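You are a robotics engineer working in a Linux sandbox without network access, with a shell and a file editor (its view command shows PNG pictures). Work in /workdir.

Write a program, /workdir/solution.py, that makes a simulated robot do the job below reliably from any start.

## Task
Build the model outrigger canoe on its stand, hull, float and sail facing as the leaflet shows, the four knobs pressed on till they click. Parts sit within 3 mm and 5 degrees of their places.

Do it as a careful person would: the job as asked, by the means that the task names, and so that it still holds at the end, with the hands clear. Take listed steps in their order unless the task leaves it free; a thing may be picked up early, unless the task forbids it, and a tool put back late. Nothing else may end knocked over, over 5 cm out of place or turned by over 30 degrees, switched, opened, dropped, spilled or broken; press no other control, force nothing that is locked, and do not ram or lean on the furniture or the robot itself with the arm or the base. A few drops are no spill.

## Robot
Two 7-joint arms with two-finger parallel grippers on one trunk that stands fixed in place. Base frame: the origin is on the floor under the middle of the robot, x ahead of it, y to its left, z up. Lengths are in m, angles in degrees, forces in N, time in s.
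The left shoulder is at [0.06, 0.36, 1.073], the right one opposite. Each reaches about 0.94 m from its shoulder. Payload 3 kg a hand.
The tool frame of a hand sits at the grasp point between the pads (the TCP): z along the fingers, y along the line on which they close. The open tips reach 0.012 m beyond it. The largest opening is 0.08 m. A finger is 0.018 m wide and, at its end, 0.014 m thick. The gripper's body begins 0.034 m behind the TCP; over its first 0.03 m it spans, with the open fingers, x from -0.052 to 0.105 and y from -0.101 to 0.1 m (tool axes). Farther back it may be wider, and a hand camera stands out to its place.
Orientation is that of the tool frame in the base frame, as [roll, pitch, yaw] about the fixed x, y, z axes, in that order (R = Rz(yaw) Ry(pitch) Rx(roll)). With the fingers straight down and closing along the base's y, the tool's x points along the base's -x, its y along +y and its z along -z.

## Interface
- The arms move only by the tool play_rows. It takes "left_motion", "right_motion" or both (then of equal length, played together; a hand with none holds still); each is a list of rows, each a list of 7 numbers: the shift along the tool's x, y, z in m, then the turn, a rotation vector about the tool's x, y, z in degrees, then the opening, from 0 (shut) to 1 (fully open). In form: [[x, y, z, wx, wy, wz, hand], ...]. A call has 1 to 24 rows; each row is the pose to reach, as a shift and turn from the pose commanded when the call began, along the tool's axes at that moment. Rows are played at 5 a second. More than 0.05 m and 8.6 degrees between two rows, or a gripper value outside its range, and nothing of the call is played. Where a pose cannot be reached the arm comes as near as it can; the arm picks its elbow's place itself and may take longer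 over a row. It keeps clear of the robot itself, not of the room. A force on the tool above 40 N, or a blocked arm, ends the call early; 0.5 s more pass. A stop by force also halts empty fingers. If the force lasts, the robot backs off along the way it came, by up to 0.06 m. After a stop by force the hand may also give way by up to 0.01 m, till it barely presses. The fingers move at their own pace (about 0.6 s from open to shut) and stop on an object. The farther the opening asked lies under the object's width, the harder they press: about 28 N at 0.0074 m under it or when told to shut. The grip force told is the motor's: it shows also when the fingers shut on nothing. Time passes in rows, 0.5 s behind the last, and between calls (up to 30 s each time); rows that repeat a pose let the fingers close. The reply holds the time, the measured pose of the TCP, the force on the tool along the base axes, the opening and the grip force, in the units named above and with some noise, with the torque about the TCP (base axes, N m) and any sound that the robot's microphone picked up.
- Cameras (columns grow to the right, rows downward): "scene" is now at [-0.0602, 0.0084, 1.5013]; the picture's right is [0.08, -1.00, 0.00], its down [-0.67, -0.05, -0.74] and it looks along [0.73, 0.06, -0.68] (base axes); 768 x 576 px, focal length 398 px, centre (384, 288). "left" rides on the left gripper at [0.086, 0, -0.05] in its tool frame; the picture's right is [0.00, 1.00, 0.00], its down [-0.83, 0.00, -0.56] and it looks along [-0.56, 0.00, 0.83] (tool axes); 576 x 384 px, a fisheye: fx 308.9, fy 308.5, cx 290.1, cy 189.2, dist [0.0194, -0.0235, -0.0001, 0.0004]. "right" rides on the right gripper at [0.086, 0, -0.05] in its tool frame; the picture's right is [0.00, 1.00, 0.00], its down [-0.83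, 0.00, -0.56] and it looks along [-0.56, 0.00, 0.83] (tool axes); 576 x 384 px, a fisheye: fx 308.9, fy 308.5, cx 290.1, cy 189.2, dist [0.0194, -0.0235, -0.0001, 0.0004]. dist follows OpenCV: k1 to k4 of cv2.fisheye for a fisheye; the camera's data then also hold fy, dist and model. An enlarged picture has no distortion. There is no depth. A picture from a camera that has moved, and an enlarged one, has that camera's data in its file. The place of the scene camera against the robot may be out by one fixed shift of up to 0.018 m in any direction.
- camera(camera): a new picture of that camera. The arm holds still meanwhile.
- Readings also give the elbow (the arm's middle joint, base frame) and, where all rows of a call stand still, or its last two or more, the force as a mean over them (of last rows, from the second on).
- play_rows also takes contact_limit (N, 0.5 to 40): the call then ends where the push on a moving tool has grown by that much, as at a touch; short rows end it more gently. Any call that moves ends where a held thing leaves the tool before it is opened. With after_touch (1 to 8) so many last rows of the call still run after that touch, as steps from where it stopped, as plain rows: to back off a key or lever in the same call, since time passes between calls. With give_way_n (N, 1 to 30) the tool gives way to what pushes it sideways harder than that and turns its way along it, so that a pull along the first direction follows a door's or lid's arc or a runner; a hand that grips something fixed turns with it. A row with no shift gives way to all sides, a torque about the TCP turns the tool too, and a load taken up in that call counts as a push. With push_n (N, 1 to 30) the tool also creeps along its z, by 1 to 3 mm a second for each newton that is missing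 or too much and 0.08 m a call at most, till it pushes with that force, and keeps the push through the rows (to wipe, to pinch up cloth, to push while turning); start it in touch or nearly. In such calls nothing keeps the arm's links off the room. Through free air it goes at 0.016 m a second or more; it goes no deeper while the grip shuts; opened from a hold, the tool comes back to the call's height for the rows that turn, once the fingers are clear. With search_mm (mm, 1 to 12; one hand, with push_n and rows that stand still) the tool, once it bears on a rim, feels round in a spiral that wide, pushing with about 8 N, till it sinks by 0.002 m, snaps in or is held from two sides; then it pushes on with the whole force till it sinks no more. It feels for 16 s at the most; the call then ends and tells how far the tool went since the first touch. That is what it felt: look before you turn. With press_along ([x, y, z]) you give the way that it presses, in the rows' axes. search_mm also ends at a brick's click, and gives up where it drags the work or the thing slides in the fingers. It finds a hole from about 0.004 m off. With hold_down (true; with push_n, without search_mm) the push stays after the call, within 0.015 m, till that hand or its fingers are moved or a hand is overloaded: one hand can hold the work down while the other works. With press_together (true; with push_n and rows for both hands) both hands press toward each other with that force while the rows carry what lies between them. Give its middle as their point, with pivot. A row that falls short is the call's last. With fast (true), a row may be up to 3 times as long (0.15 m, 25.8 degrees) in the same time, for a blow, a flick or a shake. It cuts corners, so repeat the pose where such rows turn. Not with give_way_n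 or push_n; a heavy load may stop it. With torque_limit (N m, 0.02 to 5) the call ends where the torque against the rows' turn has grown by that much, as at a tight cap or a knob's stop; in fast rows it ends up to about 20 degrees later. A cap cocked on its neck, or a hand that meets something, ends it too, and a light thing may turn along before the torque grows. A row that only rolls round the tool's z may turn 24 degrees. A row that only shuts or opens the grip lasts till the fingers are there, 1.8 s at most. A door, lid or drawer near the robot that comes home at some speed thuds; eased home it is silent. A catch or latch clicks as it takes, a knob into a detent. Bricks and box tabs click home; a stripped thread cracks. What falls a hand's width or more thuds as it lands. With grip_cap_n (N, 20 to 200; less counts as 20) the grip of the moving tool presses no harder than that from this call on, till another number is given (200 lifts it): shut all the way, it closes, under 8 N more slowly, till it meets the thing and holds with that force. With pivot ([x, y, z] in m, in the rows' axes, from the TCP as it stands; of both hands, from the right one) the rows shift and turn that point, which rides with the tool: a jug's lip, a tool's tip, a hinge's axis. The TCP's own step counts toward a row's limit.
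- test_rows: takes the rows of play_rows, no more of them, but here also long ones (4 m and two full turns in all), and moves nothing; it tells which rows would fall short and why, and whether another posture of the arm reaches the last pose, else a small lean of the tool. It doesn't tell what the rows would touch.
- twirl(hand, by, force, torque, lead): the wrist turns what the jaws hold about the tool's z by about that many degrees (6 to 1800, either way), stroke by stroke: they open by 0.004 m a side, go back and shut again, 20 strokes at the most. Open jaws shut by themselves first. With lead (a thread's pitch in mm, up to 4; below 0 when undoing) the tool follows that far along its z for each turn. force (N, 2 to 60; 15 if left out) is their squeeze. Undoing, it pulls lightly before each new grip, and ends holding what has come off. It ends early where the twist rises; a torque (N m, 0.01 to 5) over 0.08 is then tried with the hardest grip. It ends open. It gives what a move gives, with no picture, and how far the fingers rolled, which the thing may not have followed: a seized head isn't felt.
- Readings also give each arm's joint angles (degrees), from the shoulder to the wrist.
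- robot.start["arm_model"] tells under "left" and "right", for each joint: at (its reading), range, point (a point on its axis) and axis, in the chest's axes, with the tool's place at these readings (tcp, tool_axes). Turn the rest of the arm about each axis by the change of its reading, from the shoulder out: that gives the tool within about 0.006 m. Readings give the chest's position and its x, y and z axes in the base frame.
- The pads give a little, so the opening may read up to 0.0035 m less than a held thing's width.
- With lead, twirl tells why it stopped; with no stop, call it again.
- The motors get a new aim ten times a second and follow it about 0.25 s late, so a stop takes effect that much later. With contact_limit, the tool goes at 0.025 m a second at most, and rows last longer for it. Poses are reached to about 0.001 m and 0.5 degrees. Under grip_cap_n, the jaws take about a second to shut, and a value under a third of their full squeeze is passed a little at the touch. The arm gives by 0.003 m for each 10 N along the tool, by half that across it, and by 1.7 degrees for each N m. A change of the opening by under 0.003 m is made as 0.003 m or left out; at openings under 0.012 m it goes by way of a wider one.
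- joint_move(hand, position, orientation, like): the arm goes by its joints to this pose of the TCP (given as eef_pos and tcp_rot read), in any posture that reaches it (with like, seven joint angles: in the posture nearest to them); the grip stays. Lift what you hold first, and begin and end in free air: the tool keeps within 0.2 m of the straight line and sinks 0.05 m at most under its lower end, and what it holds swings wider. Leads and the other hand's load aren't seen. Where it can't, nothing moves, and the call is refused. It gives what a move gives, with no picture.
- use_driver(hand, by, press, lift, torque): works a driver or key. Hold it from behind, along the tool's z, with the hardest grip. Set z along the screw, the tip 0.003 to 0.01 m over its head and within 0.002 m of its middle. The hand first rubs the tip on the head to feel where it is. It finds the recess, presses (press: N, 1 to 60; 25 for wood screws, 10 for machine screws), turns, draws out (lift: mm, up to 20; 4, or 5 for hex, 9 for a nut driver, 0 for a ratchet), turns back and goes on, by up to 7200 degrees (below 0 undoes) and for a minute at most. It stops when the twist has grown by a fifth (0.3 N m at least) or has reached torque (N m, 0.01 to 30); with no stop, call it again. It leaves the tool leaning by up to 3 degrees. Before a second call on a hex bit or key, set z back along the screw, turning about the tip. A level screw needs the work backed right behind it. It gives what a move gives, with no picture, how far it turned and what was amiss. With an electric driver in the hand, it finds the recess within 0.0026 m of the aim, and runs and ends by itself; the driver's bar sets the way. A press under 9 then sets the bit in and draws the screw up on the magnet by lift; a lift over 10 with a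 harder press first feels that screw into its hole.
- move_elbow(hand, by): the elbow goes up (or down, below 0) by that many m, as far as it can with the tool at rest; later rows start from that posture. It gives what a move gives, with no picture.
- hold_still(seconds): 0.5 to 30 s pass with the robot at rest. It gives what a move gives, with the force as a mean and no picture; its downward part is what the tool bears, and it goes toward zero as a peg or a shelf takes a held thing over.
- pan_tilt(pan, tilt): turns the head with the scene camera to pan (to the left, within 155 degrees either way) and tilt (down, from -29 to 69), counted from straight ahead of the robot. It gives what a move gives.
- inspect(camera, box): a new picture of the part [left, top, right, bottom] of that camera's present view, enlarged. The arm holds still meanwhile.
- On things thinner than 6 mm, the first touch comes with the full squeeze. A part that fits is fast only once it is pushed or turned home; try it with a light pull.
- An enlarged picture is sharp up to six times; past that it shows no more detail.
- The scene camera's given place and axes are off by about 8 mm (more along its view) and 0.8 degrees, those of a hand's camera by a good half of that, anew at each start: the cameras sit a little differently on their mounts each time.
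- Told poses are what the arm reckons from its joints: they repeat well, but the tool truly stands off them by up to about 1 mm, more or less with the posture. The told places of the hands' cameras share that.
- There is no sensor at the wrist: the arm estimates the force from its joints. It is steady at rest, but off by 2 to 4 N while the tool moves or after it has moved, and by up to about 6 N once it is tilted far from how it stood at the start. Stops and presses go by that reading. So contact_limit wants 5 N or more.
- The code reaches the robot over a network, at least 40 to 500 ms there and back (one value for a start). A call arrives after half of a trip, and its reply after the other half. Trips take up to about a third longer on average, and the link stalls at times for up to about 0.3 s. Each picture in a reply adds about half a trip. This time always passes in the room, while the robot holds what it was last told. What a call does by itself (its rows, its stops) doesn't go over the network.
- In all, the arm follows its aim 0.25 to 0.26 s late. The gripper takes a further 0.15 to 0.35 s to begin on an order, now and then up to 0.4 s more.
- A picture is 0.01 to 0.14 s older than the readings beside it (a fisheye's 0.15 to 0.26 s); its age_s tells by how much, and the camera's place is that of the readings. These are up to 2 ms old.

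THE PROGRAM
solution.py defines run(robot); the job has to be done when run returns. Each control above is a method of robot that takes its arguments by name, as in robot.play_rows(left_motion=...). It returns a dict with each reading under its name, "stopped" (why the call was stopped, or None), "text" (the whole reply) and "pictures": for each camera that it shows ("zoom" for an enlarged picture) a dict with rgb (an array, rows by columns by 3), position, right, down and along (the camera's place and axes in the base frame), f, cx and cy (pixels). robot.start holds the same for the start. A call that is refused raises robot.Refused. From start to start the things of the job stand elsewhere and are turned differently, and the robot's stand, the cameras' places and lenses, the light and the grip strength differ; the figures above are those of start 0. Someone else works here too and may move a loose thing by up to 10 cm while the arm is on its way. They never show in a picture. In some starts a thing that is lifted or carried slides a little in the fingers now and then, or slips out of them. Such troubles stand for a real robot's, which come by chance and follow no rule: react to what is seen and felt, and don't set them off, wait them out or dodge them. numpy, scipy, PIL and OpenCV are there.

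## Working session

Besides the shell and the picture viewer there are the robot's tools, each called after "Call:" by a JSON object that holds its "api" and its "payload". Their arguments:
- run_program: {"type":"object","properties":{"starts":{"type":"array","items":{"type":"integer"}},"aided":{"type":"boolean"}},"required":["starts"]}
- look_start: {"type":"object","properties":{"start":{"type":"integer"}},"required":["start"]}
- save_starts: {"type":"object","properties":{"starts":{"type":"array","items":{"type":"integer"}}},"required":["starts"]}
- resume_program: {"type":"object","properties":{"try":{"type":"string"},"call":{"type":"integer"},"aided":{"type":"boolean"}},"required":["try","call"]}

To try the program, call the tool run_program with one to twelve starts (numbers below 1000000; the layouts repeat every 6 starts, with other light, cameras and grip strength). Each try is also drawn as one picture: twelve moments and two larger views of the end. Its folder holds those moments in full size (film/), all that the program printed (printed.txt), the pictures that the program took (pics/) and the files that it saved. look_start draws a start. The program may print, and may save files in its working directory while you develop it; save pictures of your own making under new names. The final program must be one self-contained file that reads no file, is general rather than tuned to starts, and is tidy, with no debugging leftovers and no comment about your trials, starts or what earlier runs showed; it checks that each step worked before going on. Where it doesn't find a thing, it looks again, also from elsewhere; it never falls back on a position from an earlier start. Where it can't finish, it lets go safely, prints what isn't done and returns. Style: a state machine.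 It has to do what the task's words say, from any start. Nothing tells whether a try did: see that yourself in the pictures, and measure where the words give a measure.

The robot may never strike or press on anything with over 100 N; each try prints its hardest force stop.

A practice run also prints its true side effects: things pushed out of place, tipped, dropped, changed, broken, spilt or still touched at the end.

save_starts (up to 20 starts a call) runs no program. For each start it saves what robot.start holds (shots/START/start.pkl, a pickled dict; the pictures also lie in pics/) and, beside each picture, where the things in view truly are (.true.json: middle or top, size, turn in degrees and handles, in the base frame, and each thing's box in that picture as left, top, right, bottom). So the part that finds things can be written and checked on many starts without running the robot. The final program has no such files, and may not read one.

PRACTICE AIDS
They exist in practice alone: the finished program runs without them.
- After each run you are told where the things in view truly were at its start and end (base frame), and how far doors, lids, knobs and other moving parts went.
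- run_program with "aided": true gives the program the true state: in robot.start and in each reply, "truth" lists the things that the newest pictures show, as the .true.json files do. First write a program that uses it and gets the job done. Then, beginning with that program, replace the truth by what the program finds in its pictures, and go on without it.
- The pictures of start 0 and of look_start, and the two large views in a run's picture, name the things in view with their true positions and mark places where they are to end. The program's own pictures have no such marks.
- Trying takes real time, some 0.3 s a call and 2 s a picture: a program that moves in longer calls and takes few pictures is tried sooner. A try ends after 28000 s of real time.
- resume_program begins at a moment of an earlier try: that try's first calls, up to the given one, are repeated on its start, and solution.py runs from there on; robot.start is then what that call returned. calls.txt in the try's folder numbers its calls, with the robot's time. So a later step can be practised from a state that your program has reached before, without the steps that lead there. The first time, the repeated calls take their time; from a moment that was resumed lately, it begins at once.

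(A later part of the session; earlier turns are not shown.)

```bash
cd /workdir; cat src/10_geometry.py src/20_shapes.py src/30_parts.py
```

```text
import itertools
from contextlib import suppress
from dataclasses import dataclass
from functools import cached_property

import cv2
import numpy as np
from scipy.spatial import ConvexHull, cKDTree
from scipy.spatial.transform import Rotation

MM = 0.001
DEG = np.pi / 180
UP = np.array([0.0, 0.0, 1.0])


# ---------------------------------------------------------------- geometry

def turn(axis, degrees):
    """Rotation matrix about the axis 'x', 'y' or 'z'."""
    return Rotation.from_euler(axis, degrees, degrees=True).as_matrix()


def frame(position=(0, 0, 0), rotation=np.eye(3)):
    pose = np.eye(4)
    pose[:3, :3], pose[:3, 3] = rotation, position
    return pose


def flat(x, y, z, yaw=0.0):
    return frame((x, y, z), turn('z', yaw))


def inverse(pose):
    return frame(-pose[:3, :3].T @ pose[:3, 3], pose[:3, :3].T)


def carry(pose, points):
    return np.asarray(points) @ pose[:3, :3].T + pose[:3, 3]


def carry_each(poses, points):
    return points @ poses[:, :3, :3].transpose(0, 2, 1) + poses[:, None, :3, 3]


def lowest(poses, points):
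    """Per pose: the height of the lowest of the points."""
    return (poses[:, 2, :3] @ points.T).min(1) + poses[:, 2, 3]


def shifted(pose, shift):
    return frame(pose[:3, 3] + shift, pose[:3, :3])


def raised(pose, height):
    return shifted(pose, UP * height)


def rotvec(rotation):
    return Rotation.from_matrix(rotation).as_rotvec()


def nudged(pose, step):
    """The pose shifted by step[:3] and turned about its own origin by step[3:]."""
    return frame(pose[:3, 3] + step[:3], Rotation.from_rotvec(step[3:]).as_matrix() @ pose[:3, :3])


def difference(pose, origin):
    """The step that nudges origin onto pose."""
    return np.r_[pose[:3, 3] - origin[:3, 3], rotvec(pose[:3, :3] @ origin[:3, :3].T)]


def apart(a, b):
    """Distance and angle (degrees) between two poses."""
    step = difference(a, b)
    return np.linalg.norm(step[:3]), np.linalg.norm(step[3:]) / DEG


def between(a, b, share):
    return nudged(a, difference(b, a) * share)


def yaw_of(pose):
    return np.arctan2(pose[1, 0], pose[0, 0]) / DEG


def lean_of(pose):
    return np.arccos(np.clip(pose[2, 2], -1, 1)) / DEG


def unit(vectors):
    return vectors / (np.linalg.norm(vectors, axis=-1, keepdims=True) + 1e-12)


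# ------------------------------------------------------------------ shapes

class Shape:
    """A rigid shape made of lofted solids and rims of holes. It is described in mm."""

    def __init__(self):
        self.blocks, self.quads, self.lines = [], [], []

    def loft(self, rings, colour, convex=True, crease=32, drawn=True):
        rings = np.array(rings, float) * MM
        ahead = np.roll(rings, -1, 1)
        centres = rings.mean(1, keepdims=True)
        sides = unit(np.cross(ahead[1:] - rings[:-1], rings[1:] - ahead[:-1]))
        outward = (rings + ahead) / 2 - centres
        sides *= np.sign(np.sum(sides * (outward[1:] + outward[:-1])))
        caps = []
        for end, inner in ((0, 1), (-1, -2)):
            normal = unit(np.cross(rings[end] - centres[end], ahead[end] - centres[end]).sum(0))
            normal *= np.sign(normal @ (centres[end] - centres[inner])[0])
            caps.append(np.broadcast_to(normal, (1, *rings.shape[1:])))
            self.quads += [(a, b, centres[end, 0], centres[end, 0]) for a, b in zip(rings[end], ahead[end])]
        self.quads += zip(*(c.reshape(-1, 3) for c in (rings[:-1], ahead[:-1], ahead[1:], rings[1:])))
        faces = np.concatenate([caps[0], sides, caps[1]])
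        solid = len(self.blocks)
        if drawn:
            self._add_lines(rings, ahead, faces[:-1], faces[1:], crease, solid)
            self._add_lines(rings[:-1], rings[1:], sides, np.roll(sides, 1, 1), crease, solid)
        pieces = [rings] if convex else [rings[i:i + 2] for i in range(len(rings) - 1)]
        self.blocks += [(piece.reshape(-1, 3), colour, solid) for piece in pieces]
        return solid

    def _add_lines(self, start, end, left, right, crease, solid):
        start, end, left, right = (a.reshape(-1, 3) for a in (start, end, left, right))
        sharp = np.sum(left * right, 1) <= np.cos(crease * DEG)
        self.lines.append(np.c_[start, end, left, right, sharp, np.full(len(start), solid)])

    def prism(self, outline, low, high, colour, **options):
        return self.loft([[(x, y, z) for x, y in outline] for z in (low, high)], colour, **options)

    def box(self, x, y, z, colour, **options):
        return self.prism(rectangle(x, y), *z, colour, **options)

    def bevelled(self, x, y, z, bevel, colour):
        def ring(inset, height):
            (x0, x1), (y0, y1), cut = np.add(x, (inset, -inset)), np.add(y, (inset, -inset)), bevel - 0.6 * inset
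            return at_height([(x0 + cut, y0), (x1 - cut, y0), (x1, y0 + cut), (x1, y1 - cut), (x1 - cut, y1),
                              (x0 + cut, y1), (x0, y1 - cut), (x0, y0 + cut)], height)

        rings = [ring(bevel, z[0]), ring(0, z[0] + bevel), ring(0, z[1] - bevel), ring(bevel, z[1])]
        return self.loft(rings, colour, crease=80)

    def lathe(self, x, y, profile, colour, sides=20, **options):
        return self.loft([[(a, b, z) for a, b in circle(x, y, r, sides)] for z, r in profile], colour, **options)

    def rim(self, ring, normal, solid):
        """The outline of a hole in a flat face."""
        ring = np.array(ring, float) * MM
        normals = np.broadcast_to(np.array(normal, float), ring.shape)
        self._add_lines(ring, np.roll(ring, -1, 0), normals, normals, 0, solid)

    def wire(self, start, end):
        """A bare edge that shows from every side."""
        self._add_lines(np.array(start) * MM, np.array(end) * MM, UP, -UP, 0, -2)

    def finish(self):
        pieces = []
        for line in itertools.chain(*self.lines):
            ends = np.linspace(line[0:3], line[3:6], 2 + int(np.linalg.norm(line[3:6] - line[0:3]) / (50 * MM)))
            pieces += [np.r_[start, end, line[6:]] for start, end in zip(ends, ends[1:])]
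        self.lines = np.reshape(pieces, (-1, 14))
        self.corners = np.concatenate([block[0] for block in self.blocks])
        self.low, self.high = self.corners.min(0), self.corners.max(0)
        self.middle = (self.low + self.high) / 2
        self.radius = np.linalg.norm(self.corners - self.middle, axis=1).max()
        self.planes = [np.unique(ConvexHull(block[0]).equations.round(5), axis=0) for block in self.blocks]
        return self

    @cached_property
    def cloud(self):
        """Points all over the surface, a few mm apart."""
        pitch, points = max(3 * MM, self.radius / 35), []
        for a, b, c, d in self.quads:
            u = np.linspace(0, 1, 2 + int(np.linalg.norm(b - a) / pitch))[:, None, None]
            v = np.linspace(0, 1, 2 + int(np.linalg.norm(d - a) / pitch))[None, :, None]
            points.append(((a + u * (b - a)) * (1 - v) + (d + u * (c - d)) * v).reshape(-1, 3))
        points = np.concatenate(points)
        return points[np.unique(np.round(points / (0.6 * pitch)), axis=0, return_index=True)[1]]

    @cached_property
    def paint(self):
        """Points spread through the shape, by colour; the main colour comes first."""
        random, groups = np.random.default_rng(0), {}
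        for (corners, colour, _), planes in zip(self.blocks, self.planes):
            points = random.uniform(corners.min(0), corners.max(0), (3000, 3))
            points = points[np.all(points @ planes[:, :3].T + planes[:, 3] < 0, 1)]
            groups.setdefault(colour, []).append((points, np.full(len(points), ConvexHull(corners).area / len(points))))
        paint = []
        for colour, parts in groups.items():
            points, area = (np.concatenate(part) for part in zip(*parts))
            share = 0.15 if paint else 1.15 - 0.15 * len(groups)
            paint.append((colour, random.choice(points, int(110 * share), p=area / area.sum())))
        return paint

    @cached_property
    def extremes(self):
        """The corners on which the shape can rest."""
        return self.corners[ConvexHull(self.corners).vertices]

    def hides(self, eye, points, solids):
        """Which points lie behind this shape. A point isn't hidden by the solid that it belongs to."""
        rays = points - eye
        reach = 1 - 0.3 * MM / np.linalg.norm(rays, axis=1)
        hidden = np.zeros(len(points), bool)
        for (corners, _, solid), planes in zip(self.blocks, self.planes):
            centre = corners.mean(0) - eye
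            size = np.linalg.norm(corners - eye - centre, axis=1).max()
            near = np.linalg.norm(np.cross(unit(rays), centre), axis=1) < size
            index = np.flatnonzero(near & ~hidden & (solids != solid))
            rate = rays[index] @ planes[:, :3].T
            rate[np.abs(rate) < 1e-12] = 1e-12
            crossing = -(planes[:, :3] @ eye + planes[:, 3] + 0.03 * MM) / rate
            enter = np.where(rate < 0, crossing, 0).max(1, initial=0)
            leave = np.where(rate > 0, crossing, 1).min(1, initial=1)
            hidden[index] = enter < np.minimum(leave, reach[index])
        return hidden


def rectangle(x, y):
    return [(x[0], y[0]), (x[1], y[0]), (x[1], y[1]), (x[0], y[1])]


def circle(x, y, radius, sides=20):
    angles = np.arange(sides) * 2 * np.pi / sides
    return list(zip(x + radius * np.cos(angles), y + radius * np.sin(angles)))


def at_height(outline, z):
    return [(x, y, z) for x, y in outline]


def span(size, middle=0.0):
    return middle - size / 2, middle + size / 2


# ------------------------------------------------- the kit and the gripper (mm)

DECK, PIN_X, PEG_X, SEAT_X, STEP_X = 46, 58, 122, 85, 24
PLATE, KEEL, CRADLE, HULL_Y, FLOAT_Y = 16, 16, 17, 45.4, -50.5


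def stand_shape():
    shape = Shape()
    shape.loft([at_height(rectangle(span(260 - bevel), span(160 - bevel)), z)
                for z, bevel in ((0, 0), (PLATE - 1.5, 0), (PLATE, 3.2))], 'grey', crease=50)
    for y, inner, outer in ((45.8, (103.2, 24.1), (112, 34.5)), (-50.2, (83, 21.7), (92, 32.7))):
        cradle = shape.box(span(outer[0]), span(outer[1], y), (PLATE, 21.8), 'grey')
        shape.rim(at_height(rectangle(span(inner[0]), span(inner[1], y)), 21.8), UP, cradle)
    return shape.finish()


def add_pin(shape, x):
    shape.lathe(x, 0, [(DECK, 3.05), (62, 3.05), (64, 1.75)], 'tan', crease=50)


def hull_shape():
    shape, deck = Shape(), 45.5
    stations = [(100, 24.2, 7), (125, 22, 9.6), (145, 17.45, 13.6), (165, 11.6, 21.9), (185, 4.2, 35.4)]
    stations = [(-x, width, bottom) for x, width, bottom in stations[::-1]] + stations
    angles = np.linspace(0, np.pi, 13)
    section = list(zip(np.sign(np.cos(angles)) * np.abs(np.cos(angles)) ** 0.62, np.abs(np.sin(angles)) ** 0.62))
    body = shape.loft([[(x, width * a, deck - (deck - bottom) * b) for a, b in section]
                       for x, width, bottom in stations], 'brown', crease=45)
    for x in ((-94.5, -75.7), (75.7, 94.5), (-50.5, 8), (40, 50.5)):
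        shape.rim(at_height(rectangle(x, span(31.8)), deck), UP, body)
    shape.rim(at_height(rectangle(span(10.8, STEP_X), span(10.8)), deck), UP, body)
    shape.box((8, 40), span(31.8), (40, deck - 0.2), 'red', drawn=False)
    shape.box(span(99.7), span(21.4), (0, KEEL), 'brown')
    for side in (-1, 1):
        shape.box(span(20, side * 122.2), span(8), (deck, 56.4), 'tan')
        add_pin(shape, side * PIN_X)
    return shape.finish()


def float_shape():
    shape = Shape()
    stations = [(-125.3, 3.4, 21.8), (-109.2, 7.9, 20.3), (-89.2, 11.3, 19), (-70, 12.1, 18.9), (70, 12.1, 18.9),
                (88.7, 11.4, 20.8), (107.9, 8.1, 27.8), (125.3, 3.5, 38.6)]
    rings = np.array([[(x, y, z + rise) for y, rise in circle(0, 0, radius, 12)] for x, radius, z in stations])
    body = shape.loft(rings, 'tan', convex=False, crease=50)
    shape.blocks[-2:] = [(corners, 'red', solid) for corners, _, solid in shape.blocks[-2:]]
    shape.rim(rings[5], unit(rings[5] + np.roll(rings[5], -1, 0) - 2 * rings[5].mean(0)), body)
    shape.box(span(79.8), span(19.4), (0, KEEL), 'tan')
    for side in (-1, 1):
        post = circle(side * PIN_X, 0, 6)
        shape.loft([[(x, y, 31 - y * y / 22) for x, y in post], at_height(post, DECK)], 'tan')
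        add_pin(shape, side * PIN_X)
    return shape.finish()


def cover_shape():
    shape = Shape()
    side = [(-48, 20.9), (-36, 20.55), (-15, 18), (10, 12.35), (34.2, 5)]
    plate = shape.prism(side + [(x, -y) for x, y in side[::-1]], 0, 11.4, 'yellow')
    slot = rectangle(span(21.2, -26), span(9))
    shape.rim(at_height(slot, 11.4), UP, plate)
    mirrored = [(x, -y) for x, y in side]
    walls = [side[:3] + slot[2:], mirrored[:3] + slot[:2], [side[0], mirrored[0], slot[0], slot[3]],
             side[2:] + mirrored[2:]]
    shape.blocks = [(np.array(at_height(wall, 0) + at_height(wall, 11.4)) * MM, 'yellow', plate) for wall in walls]
    prow = [((13.1, 11.4), (33.9, 1.9)), ((28.5, 21.5), (44.85, 20)), ((35.65, 40.8), (48.3, 39.7)),
            ((42.7, 46.1), (42.8, 46))]
    shape.loft([[(a[0], -3.9, a[1]), (b[0], -3.9, b[1]), (b[0], 3.9, b[1]), (a[0], 3.9, a[1])] for a, b in prow],
               'yellow', convex=False)
    return shape.finish()


def seat_shape():
    shape = Shape()
    plate = shape.bevelled(span(22.3), span(47.8), (10.6, 18.3), 0.6, 'teal')
    shape.rim(at_height(rectangle(span(21.7), span(47.2)), 18), UP, plate)
    shape.bevelled(span(18), span(30.5), (0, 11.2), 0.6, 'teal')
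    return shape.finish()


def boom_shape():
    shape = Shape()
    bar = shape.box(span(145.1), span(13.9), (0.1, 9.7), 'brown')
    for x in (-47.9, 47.9):
        shape.rim(at_height(circle(x, 0, 3.75), 9.7), UP, bar)
        shape.rim(at_height(circle(x, 0, 3.75), 0.1), -UP, bar)
    return shape.finish()


def knob_shape():
    shape = Shape()
    body = shape.lathe(0, 0, [(0, 8), (11.7, 8), (14.85, 5.1)], 'red')
    shape.rim(at_height(circle(0, 0, 3.2), 0), -UP, body)
    return shape.finish()


def holder_shape():
    shape = Shape()
    shape.box(span(69.6), span(69.6), (0, 6.4), 'brown')
    block = shape.box(span(50), span(50), (6.4, 32), 'brown')
    shape.rim(at_height(rectangle(span(11.1), span(11.1)), 32), UP, block)
    return shape.finish()


def mast(length, crease):
    shape = Shape()
    shape.bevelled(span(9.9), span(9.9), (0, 25), 0.6, 'tan')
    shape.lathe(0, 0, [(25, 5.85), (length, 5.85)], 'tan', sides=16, crease=crease)
    return shape


def sail_shape():
    shape = mast(225, 32)
    ribs = [(-5.8, 56.5, 192), (-35.5, 69.2, 168.2), (-53.1, 77.1, 162.3), (-65.8, 89.3, 158), (-94.2, 116.5, 170),
            (-117.5, 161.5, 200.5), (-123.5, 200.5, 203.2)]
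    shape.loft([[(x, -1.5, low), (x, 1.5, low), (x, 1.5, high), (x, -1.5, high)] for x, low, high in ribs],
               'tan', convex=False)
    return shape.finish()


def leaflet_shape():
    shape = Shape()
    shape.loft([[(x, -96, 0), (x, 96, 0), (x, 38, 265)] for x in (-210, 210)], 'grey')
    shape.box(span(420), (-112, -100), (0, 0.2), 'table', drawn=False)
    return shape.finish()


SHAPES = dict(stand=stand_shape(), hull=hull_shape(), float=float_shape(), cover=cover_shape(), seat=seat_shape(),
              boom=boom_shape(), knob=knob_shape(), holder=holder_shape(), sail=sail_shape(), leaflet=leaflet_shape(),
              foot=mast(55, 100).finish())


CAMERA_MOUNT = frame((0.086, 0, -0.0486), turn('y', -34.3) @ turn('z', 90))
FINGER_EDGES = [((6.22, 1.5, 12.39), (7.6, 12, 11.57)), ((8.96, 1, -4.71), (9, 8.5, -4.85)),
                ((-8.96, 1, -4.71), (-9, 7.5, -4.85)), ((9.16, 9.51, 7.95), (9.52, 9.44, -6.1)),
                ((9.44, 14.28, 8.01), (9.63, 14.35, -6.09)), ((9.73, 16.67, -7.13), (11.12, 25.06, -21.78)),
                ((-8.7, 9.09, -7.32), (-9.46, 15.53, -18.63))]


def finger_edges(width):
    """The straight edges of the fingers that the hand's own camera sees, in the tool frame."""
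    shape = Shape()
    shape.box(span(40), span(200), (-100, -60), 'grey', drawn=False)
    for side, ends in itertools.product((-1, 1), FINGER_EDGES):
        shape.wire(*((x, side * (y + width / MM / 2), z) for x, y, z in ends))
    return shape.finish()


def gripper_cover(width):
    """What the gripper hides from its own camera, with a small margin."""
    shape, gap = Shape(), width / MM / 2
    for side in (-1, 1):
        for sections in (((11.5, 9.5, -0.5, 15), (-5, 10, -0.5, 16)), ((-5, 10.5, 7, 17), (-36, 14, 12, 36))):
            shape.loft([at_height(rectangle((-x, x), (side * (gap + near), side * (gap + far))), z)
                        for z, x, near, far in sections], 'grey', drawn=False)
    shape.box(span(45), span(204), (-100, -34), 'grey', drawn=False)
    return shape.finish()
```

```bash
cd /workdir; cat src/40_fit.py src/50_arms.py
```

```text
# ----------------------------------------------------- fitting shapes to edges

DIRECTIONS = 12

# A colour is a curve of (log red/green, log green/blue, width), counted from the tint of the table top.
COLOURS = dict(table=[(-0.16, -0.22, 0.06), (0.01, 0.01, 0.05)],
               grey=[(0.11, 0.07, 0.05), (0.25, 0.25, 0.08)],
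               brown=[(0.22, 0.12, 0.06), (0.45, 0.3, 0.1), (0.65, 0.55, 0.14), (0.9, 1.1, 0.22)],
               tan=[(0.22, 0.28, 0.06), (0.4, 0.66, 0.09)],
               yellow=[(0.27, 0.55, 0.08), (0.36, 1.0, 0.11), (0.4, 2.5, 0.2)],
               red=[(0.4, 0.05, 0.06), (1.0, 0.17, 0.14), (2.0, 0.4, 0.3)],
               teal=[(-0.22, 0.1, 0.1), (-0.7, 0.03, 0.2), (-2.0, 0.05, 0.3)])
ALIKE = dict(tan=('tan', 'brown', 'yellow'), brown=('brown', 'tan', 'red'), yellow=('yellow', 'tan'), red=('red',),
             teal=('teal',))


class View:
    """An undistorted picture and the pose of its camera (x right, y down, z along)."""

    def __init__(self, picture, pose, covers=(), balance=0j):
        self.rgb, self.f, self.pose, self.covers = picture['rgb'], picture['f'], pose, list(covers)
        self.balance = balance
        self.centre = np.array([picture['cx'], picture['cy']]) - 0.5
        self.size = np.array(self.rgb.shape[1::-1])
        soft = np.sqrt(cv2.GaussianBlur(self.rgb.astype(np.float32), (0, 0), 0.9) + 4)
        self.features = soft @ np.array([[0.5, 1.2, 0.6], [0.5, -1.2, 0.6], [0.5, 0, -1.2]], np.float32)
        self._gradients = [cv2.Sobel(self.features, cv2.CV_32F, *axis) / 8 for axis in ((1, 0), (0, 1))]
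        self.grain = 0.03 + 3 * np.median(np.linalg.norm(self._gradients[0][::4, ::4], axis=2))
        self._edges = {}

    def project(self, points):
        local = (points - self.pose[:3, 3]) @ self.pose[:3, :3]
        return self.centre + self.f * local[..., :2] / np.maximum(local[..., 2:], 1e-3)

    def scale(self, point):
        """Pixels per metre at this point."""
        return self.f / max((point - self.pose[:3, 3]) @ self.pose[:3, 2], 0.03)

    def onto_height(self, pixels, z):
        local = (np.atleast_2d(pixels) - self.centre) / self.f
        rays = np.c_[local, np.ones(len(local))] @ self.pose[:3, :3].T
        return self.pose[:3, 3] + rays * (z - self.pose[2, 3]) / np.minimum(rays[:, 2:], -1e-3)

    def inside(self, pixels, margin=3):
        return np.all((pixels > margin) & (pixels < self.size - 1 - margin), -1)

    def at(self, pixels):
        """Row and column of the nearest pixels."""
        whole = np.clip(np.rint(pixels), 0, self.size - 1).astype(np.intp)
        return whole[..., 1], whole[..., 0]

    def hidden(self, points, scene, owner=None, solids=None):
        """Which points lie behind one of the (shape, pose) pairs; solids belong to the pair owner."""
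        eye, none = self.pose[:3, 3], np.full(len(points), -1)
        hidden = np.zeros(len(points), bool)
        rays = unit(points - eye)
        for pair in scene + self.covers:
            shape, back = pair[0], inverse(pair[1])
            off_ray = np.linalg.norm(np.cross(rays, carry(pair[1], shape.middle) - eye), axis=1)
            index = np.flatnonzero((off_ray < shape.radius) & ~hidden)
            if len(index):
                own = solids if pair is owner else none
                hidden[index] = shape.hides(carry(back, eye), carry(back, points[index]), own[index])
        return hidden

    def silhouette(self, scene, colours=COLOURS):
        mask = np.zeros(self.rgb.shape[:2], np.uint8)
        for shape, pose in scene:
            for corners in (corners for corners, colour, _ in shape.blocks if colour in colours):
                pixels = np.clip(self.project(carry(pose, corners)), -1e4, 1e4)
                cv2.fillConvexPoly(mask, cv2.convexHull(np.rint(pixels).astype(np.int32)), 1)
        return mask

    def tints(self):
        """Each pixel's tint as a complex number; a red that is burnt out counts a little more."""
        red, green, blue = np.log(cv2.GaussianBlur(self.rgb.astype(np.float32), (0, 0), 0.7) + 6).transpose(2, 0, 1)
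        burnt = np.clip((red - np.log(235)) * 1.5, 0, 1) * np.clip((green - blue) * 4, 0, 1)
        return (red - green + burnt) + 1j * (green - blue)

    def tint_at(self, points):
        """The middle tint of those points that the view shows."""
        pixels = self.project(points)
        tints = self.tints()[self.at(pixels[self.inside(pixels)])]
        return np.median(tints.real) + 1j * np.median(tints.imag)

    @cached_property
    def colours(self):
        """A mask for each colour."""
        tints, masks = self.tints() - np.complex64(self.balance), {}
        for name, curve in COLOURS.items():
            masks[name] = np.zeros(tints.shape, bool)
            for (x0, y0, width0), (x1, y1, width1) in zip(curve, curve[1:]):
                start, way = complex(x0, y0), complex(x1 - x0, y1 - y0)
                share = np.clip(((tints - start) / way).real, 0, 1)
                masks[name] |= np.abs(tints - start - share * way) < width0 + share * (width1 - width0)
        return masks

    def edges(self, blur):
        """Per direction across an edge: how near each pixel is to such an edge (0 to 1)."""
        if 0 not in self._edges:
            gx, gy = self._gradients
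            xx, xy, yy = (np.einsum('ijk,ijk->ij', a, b) for a, b in ((gx, gx), (gx, gy), (gy, gy)))
            power, across = xx + yy, np.arctan2(2 * xy, xx - yy) / 2
            grid = np.indices(power.shape, np.float32)[::-1].transpose(1, 2, 0)
            step = np.dstack([np.cos(across), np.sin(across)])
            sides = [cv2.remap(power, grid + side * step, None, cv2.INTER_LINEAR) for side in (-1, 1)]
            clear = (power >= np.maximum(*sides)) * power / (power + np.float32(2 * self.grain) ** 2)
            self._edges[0] = [clear * np.cos(across - np.float32(i * np.pi / DIRECTIONS)) ** 16
                              for i in range(DIRECTIONS)]
        if blur not in self._edges:
            self._edges[blur] = np.stack([np.tanh(cv2.GaussianBlur(layer, (0, 0), blur) * np.float32(3 * blur))
                                          for layer in self._edges[0]])
        return self._edges[blur]


class Outline:
    """Points on those edges of one shape that a view shows."""

    def __init__(self, view, shape, pose, scene, spacing=5):
        self.view, self.pose = view, pose
        lines = shape.lines
        eye = carry(inverse(pose), view.pose[:3, 3])
        toward = unit(eye - (lines[:, 0:3] + lines[:, 3:6]) / 2)
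        left, right = (np.sum(lines[:, i:i + 3] * toward, 1) for i in (6, 9))
        shown = (left * right < 0) | ((lines[:, 12] > 0) & (np.maximum(left, right) > 0.1))
        ends = view.project(carry(pose, lines[:, :6].reshape(-1, 2, 3)))
        length = np.linalg.norm(ends[:, 1] - ends[:, 0], axis=1)
        counts = np.where(shown & (length > 0.7) & (length < 6000), np.maximum(1, length // spacing), 0).astype(int)
        line = np.repeat(np.arange(len(lines)), counts)
        share = (np.arange(len(line)) - np.repeat(np.cumsum(counts) - counts, counts) + 0.5) / counts[line]
        local = lines[line, 0:3] + share[:, None] * (lines[line, 3:6] - lines[line, 0:3])
        points = carry(pose, local)
        keep = view.inside(view.project(points))
        own = (shape, pose)
        keep[keep] = ~view.hidden(points[keep], scene + [own], own, lines[line[keep], 13])
        self.line, self.share, self.local, self.points = line[keep], share[keep], local[keep], points[keep]
        self.weight = np.minimum(1, length / np.maximum(counts, 1) / spacing)[self.line]
        self.pixels = view.project(self.points)
        self.along = unit(ends[self.line, 1] - ends[self.line, 0])
        self.normal = self.along[:, ::-1] * [1, -1]

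    def __len__(self):
        return len(self.line)

    def scores(self, pixels, blur):
        """How well each set of pixels, taken for these points, lies on edges of the right direction."""
        angle = np.arctan2(self.normal[:, 1], self.normal[:, 0])
        direction = np.rint(angle / np.pi * DIRECTIONS).astype(int) % DIRECTIONS
        return self.view.edges(blur)[(direction, *self.view.at(pixels))] @ self.weight / (self.weight.sum() + 1e-9)

    def peaks(self, reach):
        """Per point and step across its edge: the offset of a contrast peak there, and how clear it is."""
        steps = np.arange(-reach - 2, reach + 2.25, 0.5)
        across = self.pixels[:, None] + steps[None, :, None] * self.normal[:, None]
        profile = 0
        for slide in (-2, 0, 2):
            grid = (across + slide * (self.along * self.weight[:, None])[:, None]).astype(np.float32)
            profile = profile + cv2.remap(self.view.features, grid, None, cv2.INTER_LINEAR,
                                          borderMode=cv2.BORDER_REPLICATE)
        contrast = np.linalg.norm(profile[:, 4:] - profile[:, :-4], axis=2) / 6
        before, here, after = contrast[:, :-2], contrast[:, 1:-1], contrast[:, 2:]
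        peak = (here > before) & (here >= after)
        fine = 0.25 * (after - before) / np.maximum(2 * here - before - after, 1e-6)
        return steps[3:-3] + np.clip(fine, -0.25, 0.25), peak * here ** 2 / (here ** 2 + self.view.grain ** 2)

    def slopes(self):
        """How a nudge of the pose moves each point across its edge, in pixels."""
        view = self.view
        local = (self.points - view.pose[:3, 3]) @ view.pose[:3, :3]
        depth = local[:, 2:]
        by_shift = np.c_[self.normal, -np.sum(self.normal * local[:, :2], 1, keepdims=True) / depth]
        by_shift = (view.f * by_shift / depth) @ view.pose[:3, :3].T
        return np.c_[by_shift, np.cross(self.points - self.pose[:3, 3], by_shift)]


@dataclass
class Fit:
    """Quality is the share of the outline that lies on edges; proof is that share of the points that fix the pose."""
    pose: np.ndarray
    quality: float = 0.0
    proof: float = 0.0
    points: float = 0.0
    colour: float = 0.0
    surprise: float = 0.0

    @property
    def merit(self):
        return 0.6 * self.quality + 0.4 * self.proof + 0.3 * self.colour - 0.005 * self.surprise


def spread_of(mm, degrees, axes=np.eye(3), lever=np.zeros(3)):
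    """Covariance of a nudge, from deviations along and about the axes; the turn's centre lies at -lever."""
    mix = np.kron(np.eye(2), axes)
    mix[:3, 3:] = np.cross(axes.T, lever).T
    return mix @ np.diag(np.r_[np.ones(3) * mm * MM, np.ones(3) * degrees * DEG] ** 2) @ mix.T


def sift(view, shape, pose, spread, scene, count=3):
    """The few most promising poses within the spread, by ever finer random trials."""
    outline = Outline(view, shape, pose, scene, 4)
    if len(outline) > 250:
        outline = Outline(view, shape, pose, scene, len(outline) / 50)
    if len(outline) < 6:
        return [pose]
    random, root = np.random.default_rng(0), np.linalg.cholesky(spread + 1e-14 * np.eye(6))
    stride = np.percentile(np.linalg.norm(outline.slopes() @ root, axis=1), 80)
    arms, kept = outline.points - pose[:3, 3], np.zeros((1, 6))
    for share, trials in ((1.2, 4000), (0.3, 250), (0.1, 120)):
        draws = (kept[:, None] + share * random.normal(size=(len(kept), trials, 6))).reshape(-1, 6)
        draws = np.r_[kept, draws]
        steps = draws @ root.T
        turned = arms @ Rotation.from_rotvec(steps[:, 3:]).as_matrix().transpose(0, 2, 1)
        blur = float(np.clip(2 ** np.rint(np.log2(share * stride / 5 + 1e-3)), 1, 8))
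        scores = outline.scores(view.project(turned + (pose[:3, 3] + steps[:, :3])[:, None]), blur)
        scores = scores - 0.002 * np.sum(draws ** 2, 1)
        moves, best = steps @ outline.slopes().T, []
        while len(best) < (8 if share > 0.1 else count) and scores.max() > -1:
            best.append(scores.argmax())
            scores[np.abs(moves - moves[best[-1]]).mean(1) < 1.5 * blur] = -1
        kept = draws[best]
    return [nudged(pose, step) for step in kept @ root.T]


def refine(sightings, pose, expected, spread, scene):
    """Least squares on the edges that (view, shape) pairs show of one pose, which is expected within the spread."""
    known = np.linalg.inv(spread)
    for widths in ((3.0, 2.5, 2.0, 1.6), (1.6, 1.3, 1.0, 1.0)):
        outlines = [Outline(view, shape, pose, scene) for view, shape in sightings]
        outlines = [outline for outline in outlines if len(outline)]
        if sum(map(len, outlines)) < 6:
            return Fit(expected)
        offsets, clear = (np.concatenate(part) for part in zip(*(outline.peaks(9) for outline in outlines)))
        slopes = np.concatenate([outline.slopes() for outline in outlines])
        weight = np.concatenate([outline.weight for outline in outlines])
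        company = np.concatenate([np.bincount(outline.line)[outline.line] for outline in outlines])
        rounding = 0.12 * MM * np.linalg.norm(slopes[:, :3], axis=1)
        noise = 0.5 + (company + 3) * rounding ** 2
        off, step = difference(pose, expected), np.zeros(6)
        for width in widths:
            misses = (offsets - (slopes @ step)[:, None]) / np.hypot(width, 1.5 * rounding)[:, None]
            pull = clear * np.exp(-0.5 * misses ** 2)
            total = pull.sum(1)
            trust = weight * total / (total + 0.15) / noise
            target = np.sum(pull * offsets, 1) / (total + 1e-9)
            step = np.linalg.solve(slopes.T @ (slopes * trust[:, None]) + known, slopes.T @ (trust * target) - known @ off)
        pose = nudged(pose, step)
    weighted = slopes * (weight / noise)[:, None]
    leverage = np.sum(slopes @ np.linalg.inv(slopes.T @ weighted + known) * weighted, 1)
    off, match = difference(pose, expected), pull.max(1)
    return Fit(pose, match @ weight / weight.sum(), match @ leverage / leverage.sum(), weight.sum(), 0, off @ known @ off)


def locate(view, shape, expected, spread, scene):
    """The best fit of a shape that is expected at a pose, within the spread."""
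    fits = [refine([(view, shape)], pose, expected, spread, scene)
            for pose in [expected] + sift(view, shape, expected, spread, scene)]
    for fit in fits:
        fit.colour = colour_match(view, shape, fit.pose, scene)
    return max(fits, key=lambda fit: fit.merit)


def colour_votes(view, colour, blind):
    """Per pixel: for (1) or against (below 0) a thing of this colour; a pixel that is blind has no say."""
    votes = np.where(view.colours[colour], 1, np.where(view.colours['table'], -1, -0.3)).astype(np.float32)
    votes[blind] = votes[[0, -1]] = votes[:, [0, -1]] = 0
    return votes


def colour_match(view, shape, pose, scene):
    """The mean vote on those parts of the shape that are in sight; less where few of them are."""
    votes = []
    for colour, points in shape.paint:
        points = carry(pose, points)
        pixels = view.project(points)
        seen = view.inside(pixels) & ~view.hidden(points, scene)
        votes += list(colour_votes(view, colour, [])[view.at(pixels[seen])])
    return float(np.sum(votes)) / max(len(votes), 35)


# ---------------------------------------------------------------- the arms

FINGERS_DOWN = np.diag([-1.0, 1.0, -1.0])
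FULL_OPENING = 0.08
BALL = 0.068


class Trouble(Exception):
    """Something didn't go as planned; the state machine decides what follows."""


class Bumped(Trouble):
    pass


class Dropped(Trouble):
    pass


class Lost(Trouble):
    pass


def tool_pose(position, yaw=0.0, tilt=0.0):
    """Fingers down. At yaw 0 the camera is on the robot's side and looks ahead; a tilt lifts the camera."""
    return frame(position, turn('z', yaw) @ FINGERS_DOWN @ turn('y', tilt))


def heading(poses):
    """The turn of a tool about the vertical, in radians."""
    upright = poses[..., :3, :3] @ FINGERS_DOWN
    return np.arctan2(upright[..., 1, 0] - upright[..., 0, 1], upright[..., 0, 0] + upright[..., 1, 1])


class Arm:
    """Kinematics of one arm, for many postures at once."""

    def __init__(self, start, side):
        model, chest = start['arm_model'][side], frame(start['chest position'], np.array(start['chest axes']).T)
        self.home, self.limits = np.radians(model['at']), np.radians(model['range'])
        self.limits[3, 0] = max(self.limits[3, 0], 28 * DEG)
        self.points, self.axes = carry(chest, model['point']), unit(np.array(model['axis']) @ chest[:3, :3].T)
        self.tool = chest @ frame(model['tcp'], Rotation.from_matrix(np.array(model['tool_axes']).T).as_matrix())

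    def forward(self, joints):
        """Tool poses, and a point on each joint's axis with its direction."""
        poses, points, axes = np.tile(np.eye(4), (len(joints), 1, 1)), [], []
        for point, axis, angles in zip(self.points, self.axes, (joints - self.home).T):
            points.append(poses[:, :3, :3] @ point + poses[:, :3, 3])
            axes.append(poses[:, :3, :3] @ axis)
            poses[:, :3, :3] = poses[:, :3, :3] @ Rotation.from_rotvec(np.outer(angles, axis)).as_matrix()
            poses[:, :3, 3] = points[-1] - poses[:, :3, :3] @ point
        return poses @ self.tool, np.stack(points, 1), np.stack(axes, 1)

    def bearing(self, poses):
        reach = poses[..., :2, 3] - self.points[0, :2]
        return np.arctan2(reach[..., 1], reach[..., 0])

    def twist(self, poses):
        """The turn of the tool against the arm's plane, within the range of the last joint."""
        offset = heading(self.tool) - self.bearing(self.tool)
        middle = offset + np.sign(self.axes[6, 2]) * (self.limits[6].mean() - self.home[6])
        return middle + (heading(poses) - self.bearing(poses) - middle + np.pi) % (2 * np.pi) - np.pi

    def solve(self, poses):
        """Joint angles with the elbow up, and whether they reach the poses with room to spare."""
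        joints = np.tile([0, 0.3, 0, 1.7, 0, self.home[5], 0.0], (len(poses), 1))
        joints[:, 0] = self.bearing(poses) * np.sign(self.axes[0, 2])
        joints[:, 6] = self.home[6] + np.sign(self.axes[6, 2]) * (self.twist(poses) - self.twist(self.tool))
        for _ in range(25):
            reached, points, axes = self.forward(joints)
            error = np.c_[poses[:, :3, 3] - reached[:, :3, 3],
                          0.3 * rotvec(poses[:, :3, :3] @ reached[:, :3, :3].transpose(0, 2, 1))]
            slopes = np.concatenate([np.cross(axes, reached[:, None, :3, 3] - points), 0.3 * axes], 2)
            slopes[:, 2] = 0
            step = slopes @ np.linalg.solve(slopes.transpose(0, 2, 1) @ slopes + 1e-4 * np.eye(6), error[..., None])
            step = step[..., 0] / np.maximum(1, np.abs(step).max(1) / 0.4)
            joints = np.clip(joints + step, self.limits[:, 0] + 4 * DEG, self.limits[:, 1] - 4 * DEG)
        return joints, np.linalg.norm(error, axis=1) < 0.3 * MM

    def balls(self, joints):
        """Centres of balls that stand for the forearm and the wrist."""
        tools, points, axes = self.forward(joints)
        elbow, wrist = points[:, 3], points[:, 5]
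        balls = [elbow + share * (wrist - elbow) for share in (0.2, 0.4, 0.6, 0.8)]
        balls += [wrist + side * 0.06 * axes[:, 5] for side in (-1, 0, 1)]
        return np.stack(balls + [tools[:, :3, 3] - back * tools[:, :3, 2] for back in (0.16, 0.23)], 1)

    def line(self, start, end, stride=0.03):
        """Poses on the straight way to the end, turning the way round that the wrist allows."""
        yaws = [self.twist(pose) + self.bearing(pose) for pose in (start, end)]
        leans = [frame(pose[:3, 3], turn('z', -yaw / DEG) @ pose[:3, :3]) for pose, yaw in zip((start, end), yaws)]
        distance, angle = apart(*leans)
        count = int(max(distance / stride, (angle + abs(yaws[1] - yaws[0]) / DEG) / 7.5)) + 1
        poses = []
        for share in np.arange(1, count + 1) / count:
            lean = between(*leans, share)
            poses.append(frame(lean[:3, 3], turn('z', np.interp(share, (0, 1), yaws) / DEG) @ lean[:3, :3]))
        return poses


class Hand:
    """One arm with its gripper and camera."""

    def __init__(self, robot, side, readings):
        self.robot, self.side, self.readings = robot, side, readings
        self.arm, self.mount, self.trust = Arm(robot.start, side), CAMERA_MOUNT, 0.4
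        self.lens, self.balance = robot.start['pictures'][side], 0j
        self.opening, self.load = min(self.width, FULL_OPENING), None

    @property
    def pose(self):
        rotation = Rotation.from_euler('xyz', self.readings[self.side + '_tcp_rot'], degrees=True)
        return frame(self.readings[self.side + '_eef_pos'], rotation.as_matrix())

    @property
    def width(self):
        return self.readings[self.side + '_grip_width']

    @property
    def joints(self):
        return np.radians(self.readings[self.side + '_joint angles'])

    @property
    def force(self):
        return np.array(self.readings[self.side + '_ft_force'])

    def call(self, name, **arguments):
        try:
            reply = getattr(self.robot, name)(**arguments)
        except self.robot.Refused as refusal:
            raise Trouble(f'{name} was refused: {refusal}')
        self.readings.update(reply)
        if self.load:
            self.load.thing.pose = self.pose @ self.load.in_tool
            if self.load.is_gone(self.width):
                raise Dropped(f'the {self.load.thing.kind} left the {self.side} hand')
        return reply

    def play(self, poses, **options):
        """One call of rows through the poses; it returns the reply."""
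        back = inverse(self.pose)
        rows = [[*map(float, difference(back @ pose, np.eye(4)) * [1, 1, 1, 1 / DEG, 1 / DEG, 1 / DEG]),
                 float(self.opening / FULL_OPENING)] for pose in poses]
        return self.call('play_rows', **{self.side + '_motion': rows}, **options)

    def move(self, *waypoints, stride=0.03, roomy=False):
        """Go through the waypoints in free air."""
        poses = [self.pose]
        for waypoint in waypoints:
            if not np.allclose(waypoint, poses[-1]):
                poses += self.arm.line(poses[-1], waypoint, stride)
        count = int(min(0.25 / stride, 20))
        for first in range(1, len(poses), count):
            rows = poses[first:first + count]
            lead_in = self.arm.line(self.pose, rows[0], stride + 2 * MM)[:-1][:2]
            stopped = self.play(lead_in + rows)['stopped']
            if stopped or apart(self.pose, rows[-1])[0] > 0.012:
                raise Bumped(f'the {self.side} arm was stopped: {stopped or "it fell short"}')
            if roomy and abs(self.joints[2]) > 15 * DEG:
                self.straighten()

    def straighten(self):
        """Long moves let the elbow stray sideways, toward the wall; this puts it back on top."""
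        joints, reached = self.arm.solve(self.pose[None])
        if reached[0]:
            self.call('joint_move', hand=self.side, position=list(self.readings[self.side + '_eef_pos']),
                      orientation=list(self.readings[self.side + '_tcp_rot']), like=np.degrees(joints[0]).tolist())

    def sink(self, drop):
        """Go straight down by small rows; it returns by how much the tool falls short."""
        target = raised(self.pose, -drop)
        if self.play(self.arm.line(self.pose, target, 2 * MM))['stopped']:
            raise Bumped(f'the {self.side} hand met something hard')
        return self.pose[2, 3] - target[2, 3]

    def touch_down(self, drop):
        """Go straight down, but no farther than to a touch."""
        self.play(self.arm.line(self.pose, raised(self.pose, -drop), 2 * MM), contact_limit=8)

    def hop(self, shift):
        """Shift by a little hop, for the arm is most exact at the end of a move straight down."""
        target = shifted(self.pose, shift)
        self.play([raised(target, rise * MM) for rise in (4, 6, 6, 4, 2, 0)])

    def press(self, limit):
        """Press down by steps till a click is heard or the force has reached the limit, then ease off.

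        The arm bows outward under load, so each step also steers the fingertips back over the spot.
        """
        spot, rest, pushed, clicked = self.pose[:2, 3], self.force[2], np.zeros(3), False
        while not clicked and self.force[2] - min(rest, 0) < limit and pushed[2] > -0.035:
            step = np.r_[0.8 * (spot - self.pose[:2, 3]), -2 * MM]
            reply = self.play([shifted(self.pose, step)])
            pushed += step
            clicked = any(sound in reply['text'] for sound in ('snap', 'click'))
            if reply['stopped']:
                return clicked
        self.play([shifted(self.pose, -pushed * share) for share in (0.2, 0.4, 0.6, 0.8, 1)])
        return clicked

    def grip(self, opening):
        self.opening = float(np.clip(opening, 0, FULL_OPENING))
        self.play([self.pose] * 2)

    def look(self, points, margin=0.08, detail=3):
        """An enlarged picture of the hand's camera that takes in the points, with at most so many pixels a mm."""
        local = carry(inverse(self.pose @ self.mount), points)
        slopes = np.clip(local[:, :2] / np.maximum(local[:, 2:], 0.01), (-1.0, -1.3), (1.0, 0.75))
        middle = np.clip((slopes.min(0) + slopes.max(0)) / 2, -0.6, 0.6)
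        half = max(np.abs(slopes - middle).max() + margin, 0.16)
        ends = middle + [[-half, 0], [half, 0]]
        radius = np.linalg.norm(ends, axis=1, keepdims=True) + 1e-9
        (left, v0), (right, v1) = self.lens['f'] * ends * np.arctan(radius) / radius + (self.lens['cx'], self.lens['cy'])
        rows, columns = self.lens['rgb'].shape[:2]
        row = np.clip((v0 + v1) / 2, 10, rows - 10)
        box = [max(left, 0), row - 10, min(right, columns), row + 10]
        picture = self.call('inspect', camera=self.side, box=[int(round(edge)) for edge in box])['pictures']['zoom']
        shrink = min(1, detail / MM * max(np.median(local[:, 2]), 0.08) / picture['f'])
        size = np.rint(np.array(picture['rgb'].shape[1::-1]) * shrink).astype(int)
        picture = dict({key: picture[key] * size[0] / picture['rgb'].shape[1] for key in ('f', 'cx', 'cy')},
                       rgb=cv2.resize(picture['rgb'], tuple(size), interpolation=cv2.INTER_AREA))
        return View(picture, self.pose @ self.mount, [(gripper_cover(self.width), self.pose)], self.balance)

    def calibrate(self):
        """Find how the camera sits on its mount, from the edges of the fingers at two openings."""
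        sightings, spread = [], spread_of(4, 0.35, lever=-CAMERA_MOUNT[:3, 3])
        for opening in (FULL_OPENING, 0.02):
            self.grip(opening)
            shape = finger_edges(self.width)
            view = self.look(carry(self.pose, shape.lines[:, :3]), margin=0.15, detail=20)
            view.pose, view.covers = CAMERA_MOUNT, []
            sightings.append((view, shape))
        fits = [refine(sightings, locate(*sighting, np.eye(4), spread, []).pose, np.eye(4), spread, [])
                for sighting in sightings]
        fit = max(fits, key=lambda fit: fit.quality)
        if fit.quality > self.trust:
            self.mount, self.trust = inverse(fit.pose) @ CAMERA_MOUNT, fit.quality
```

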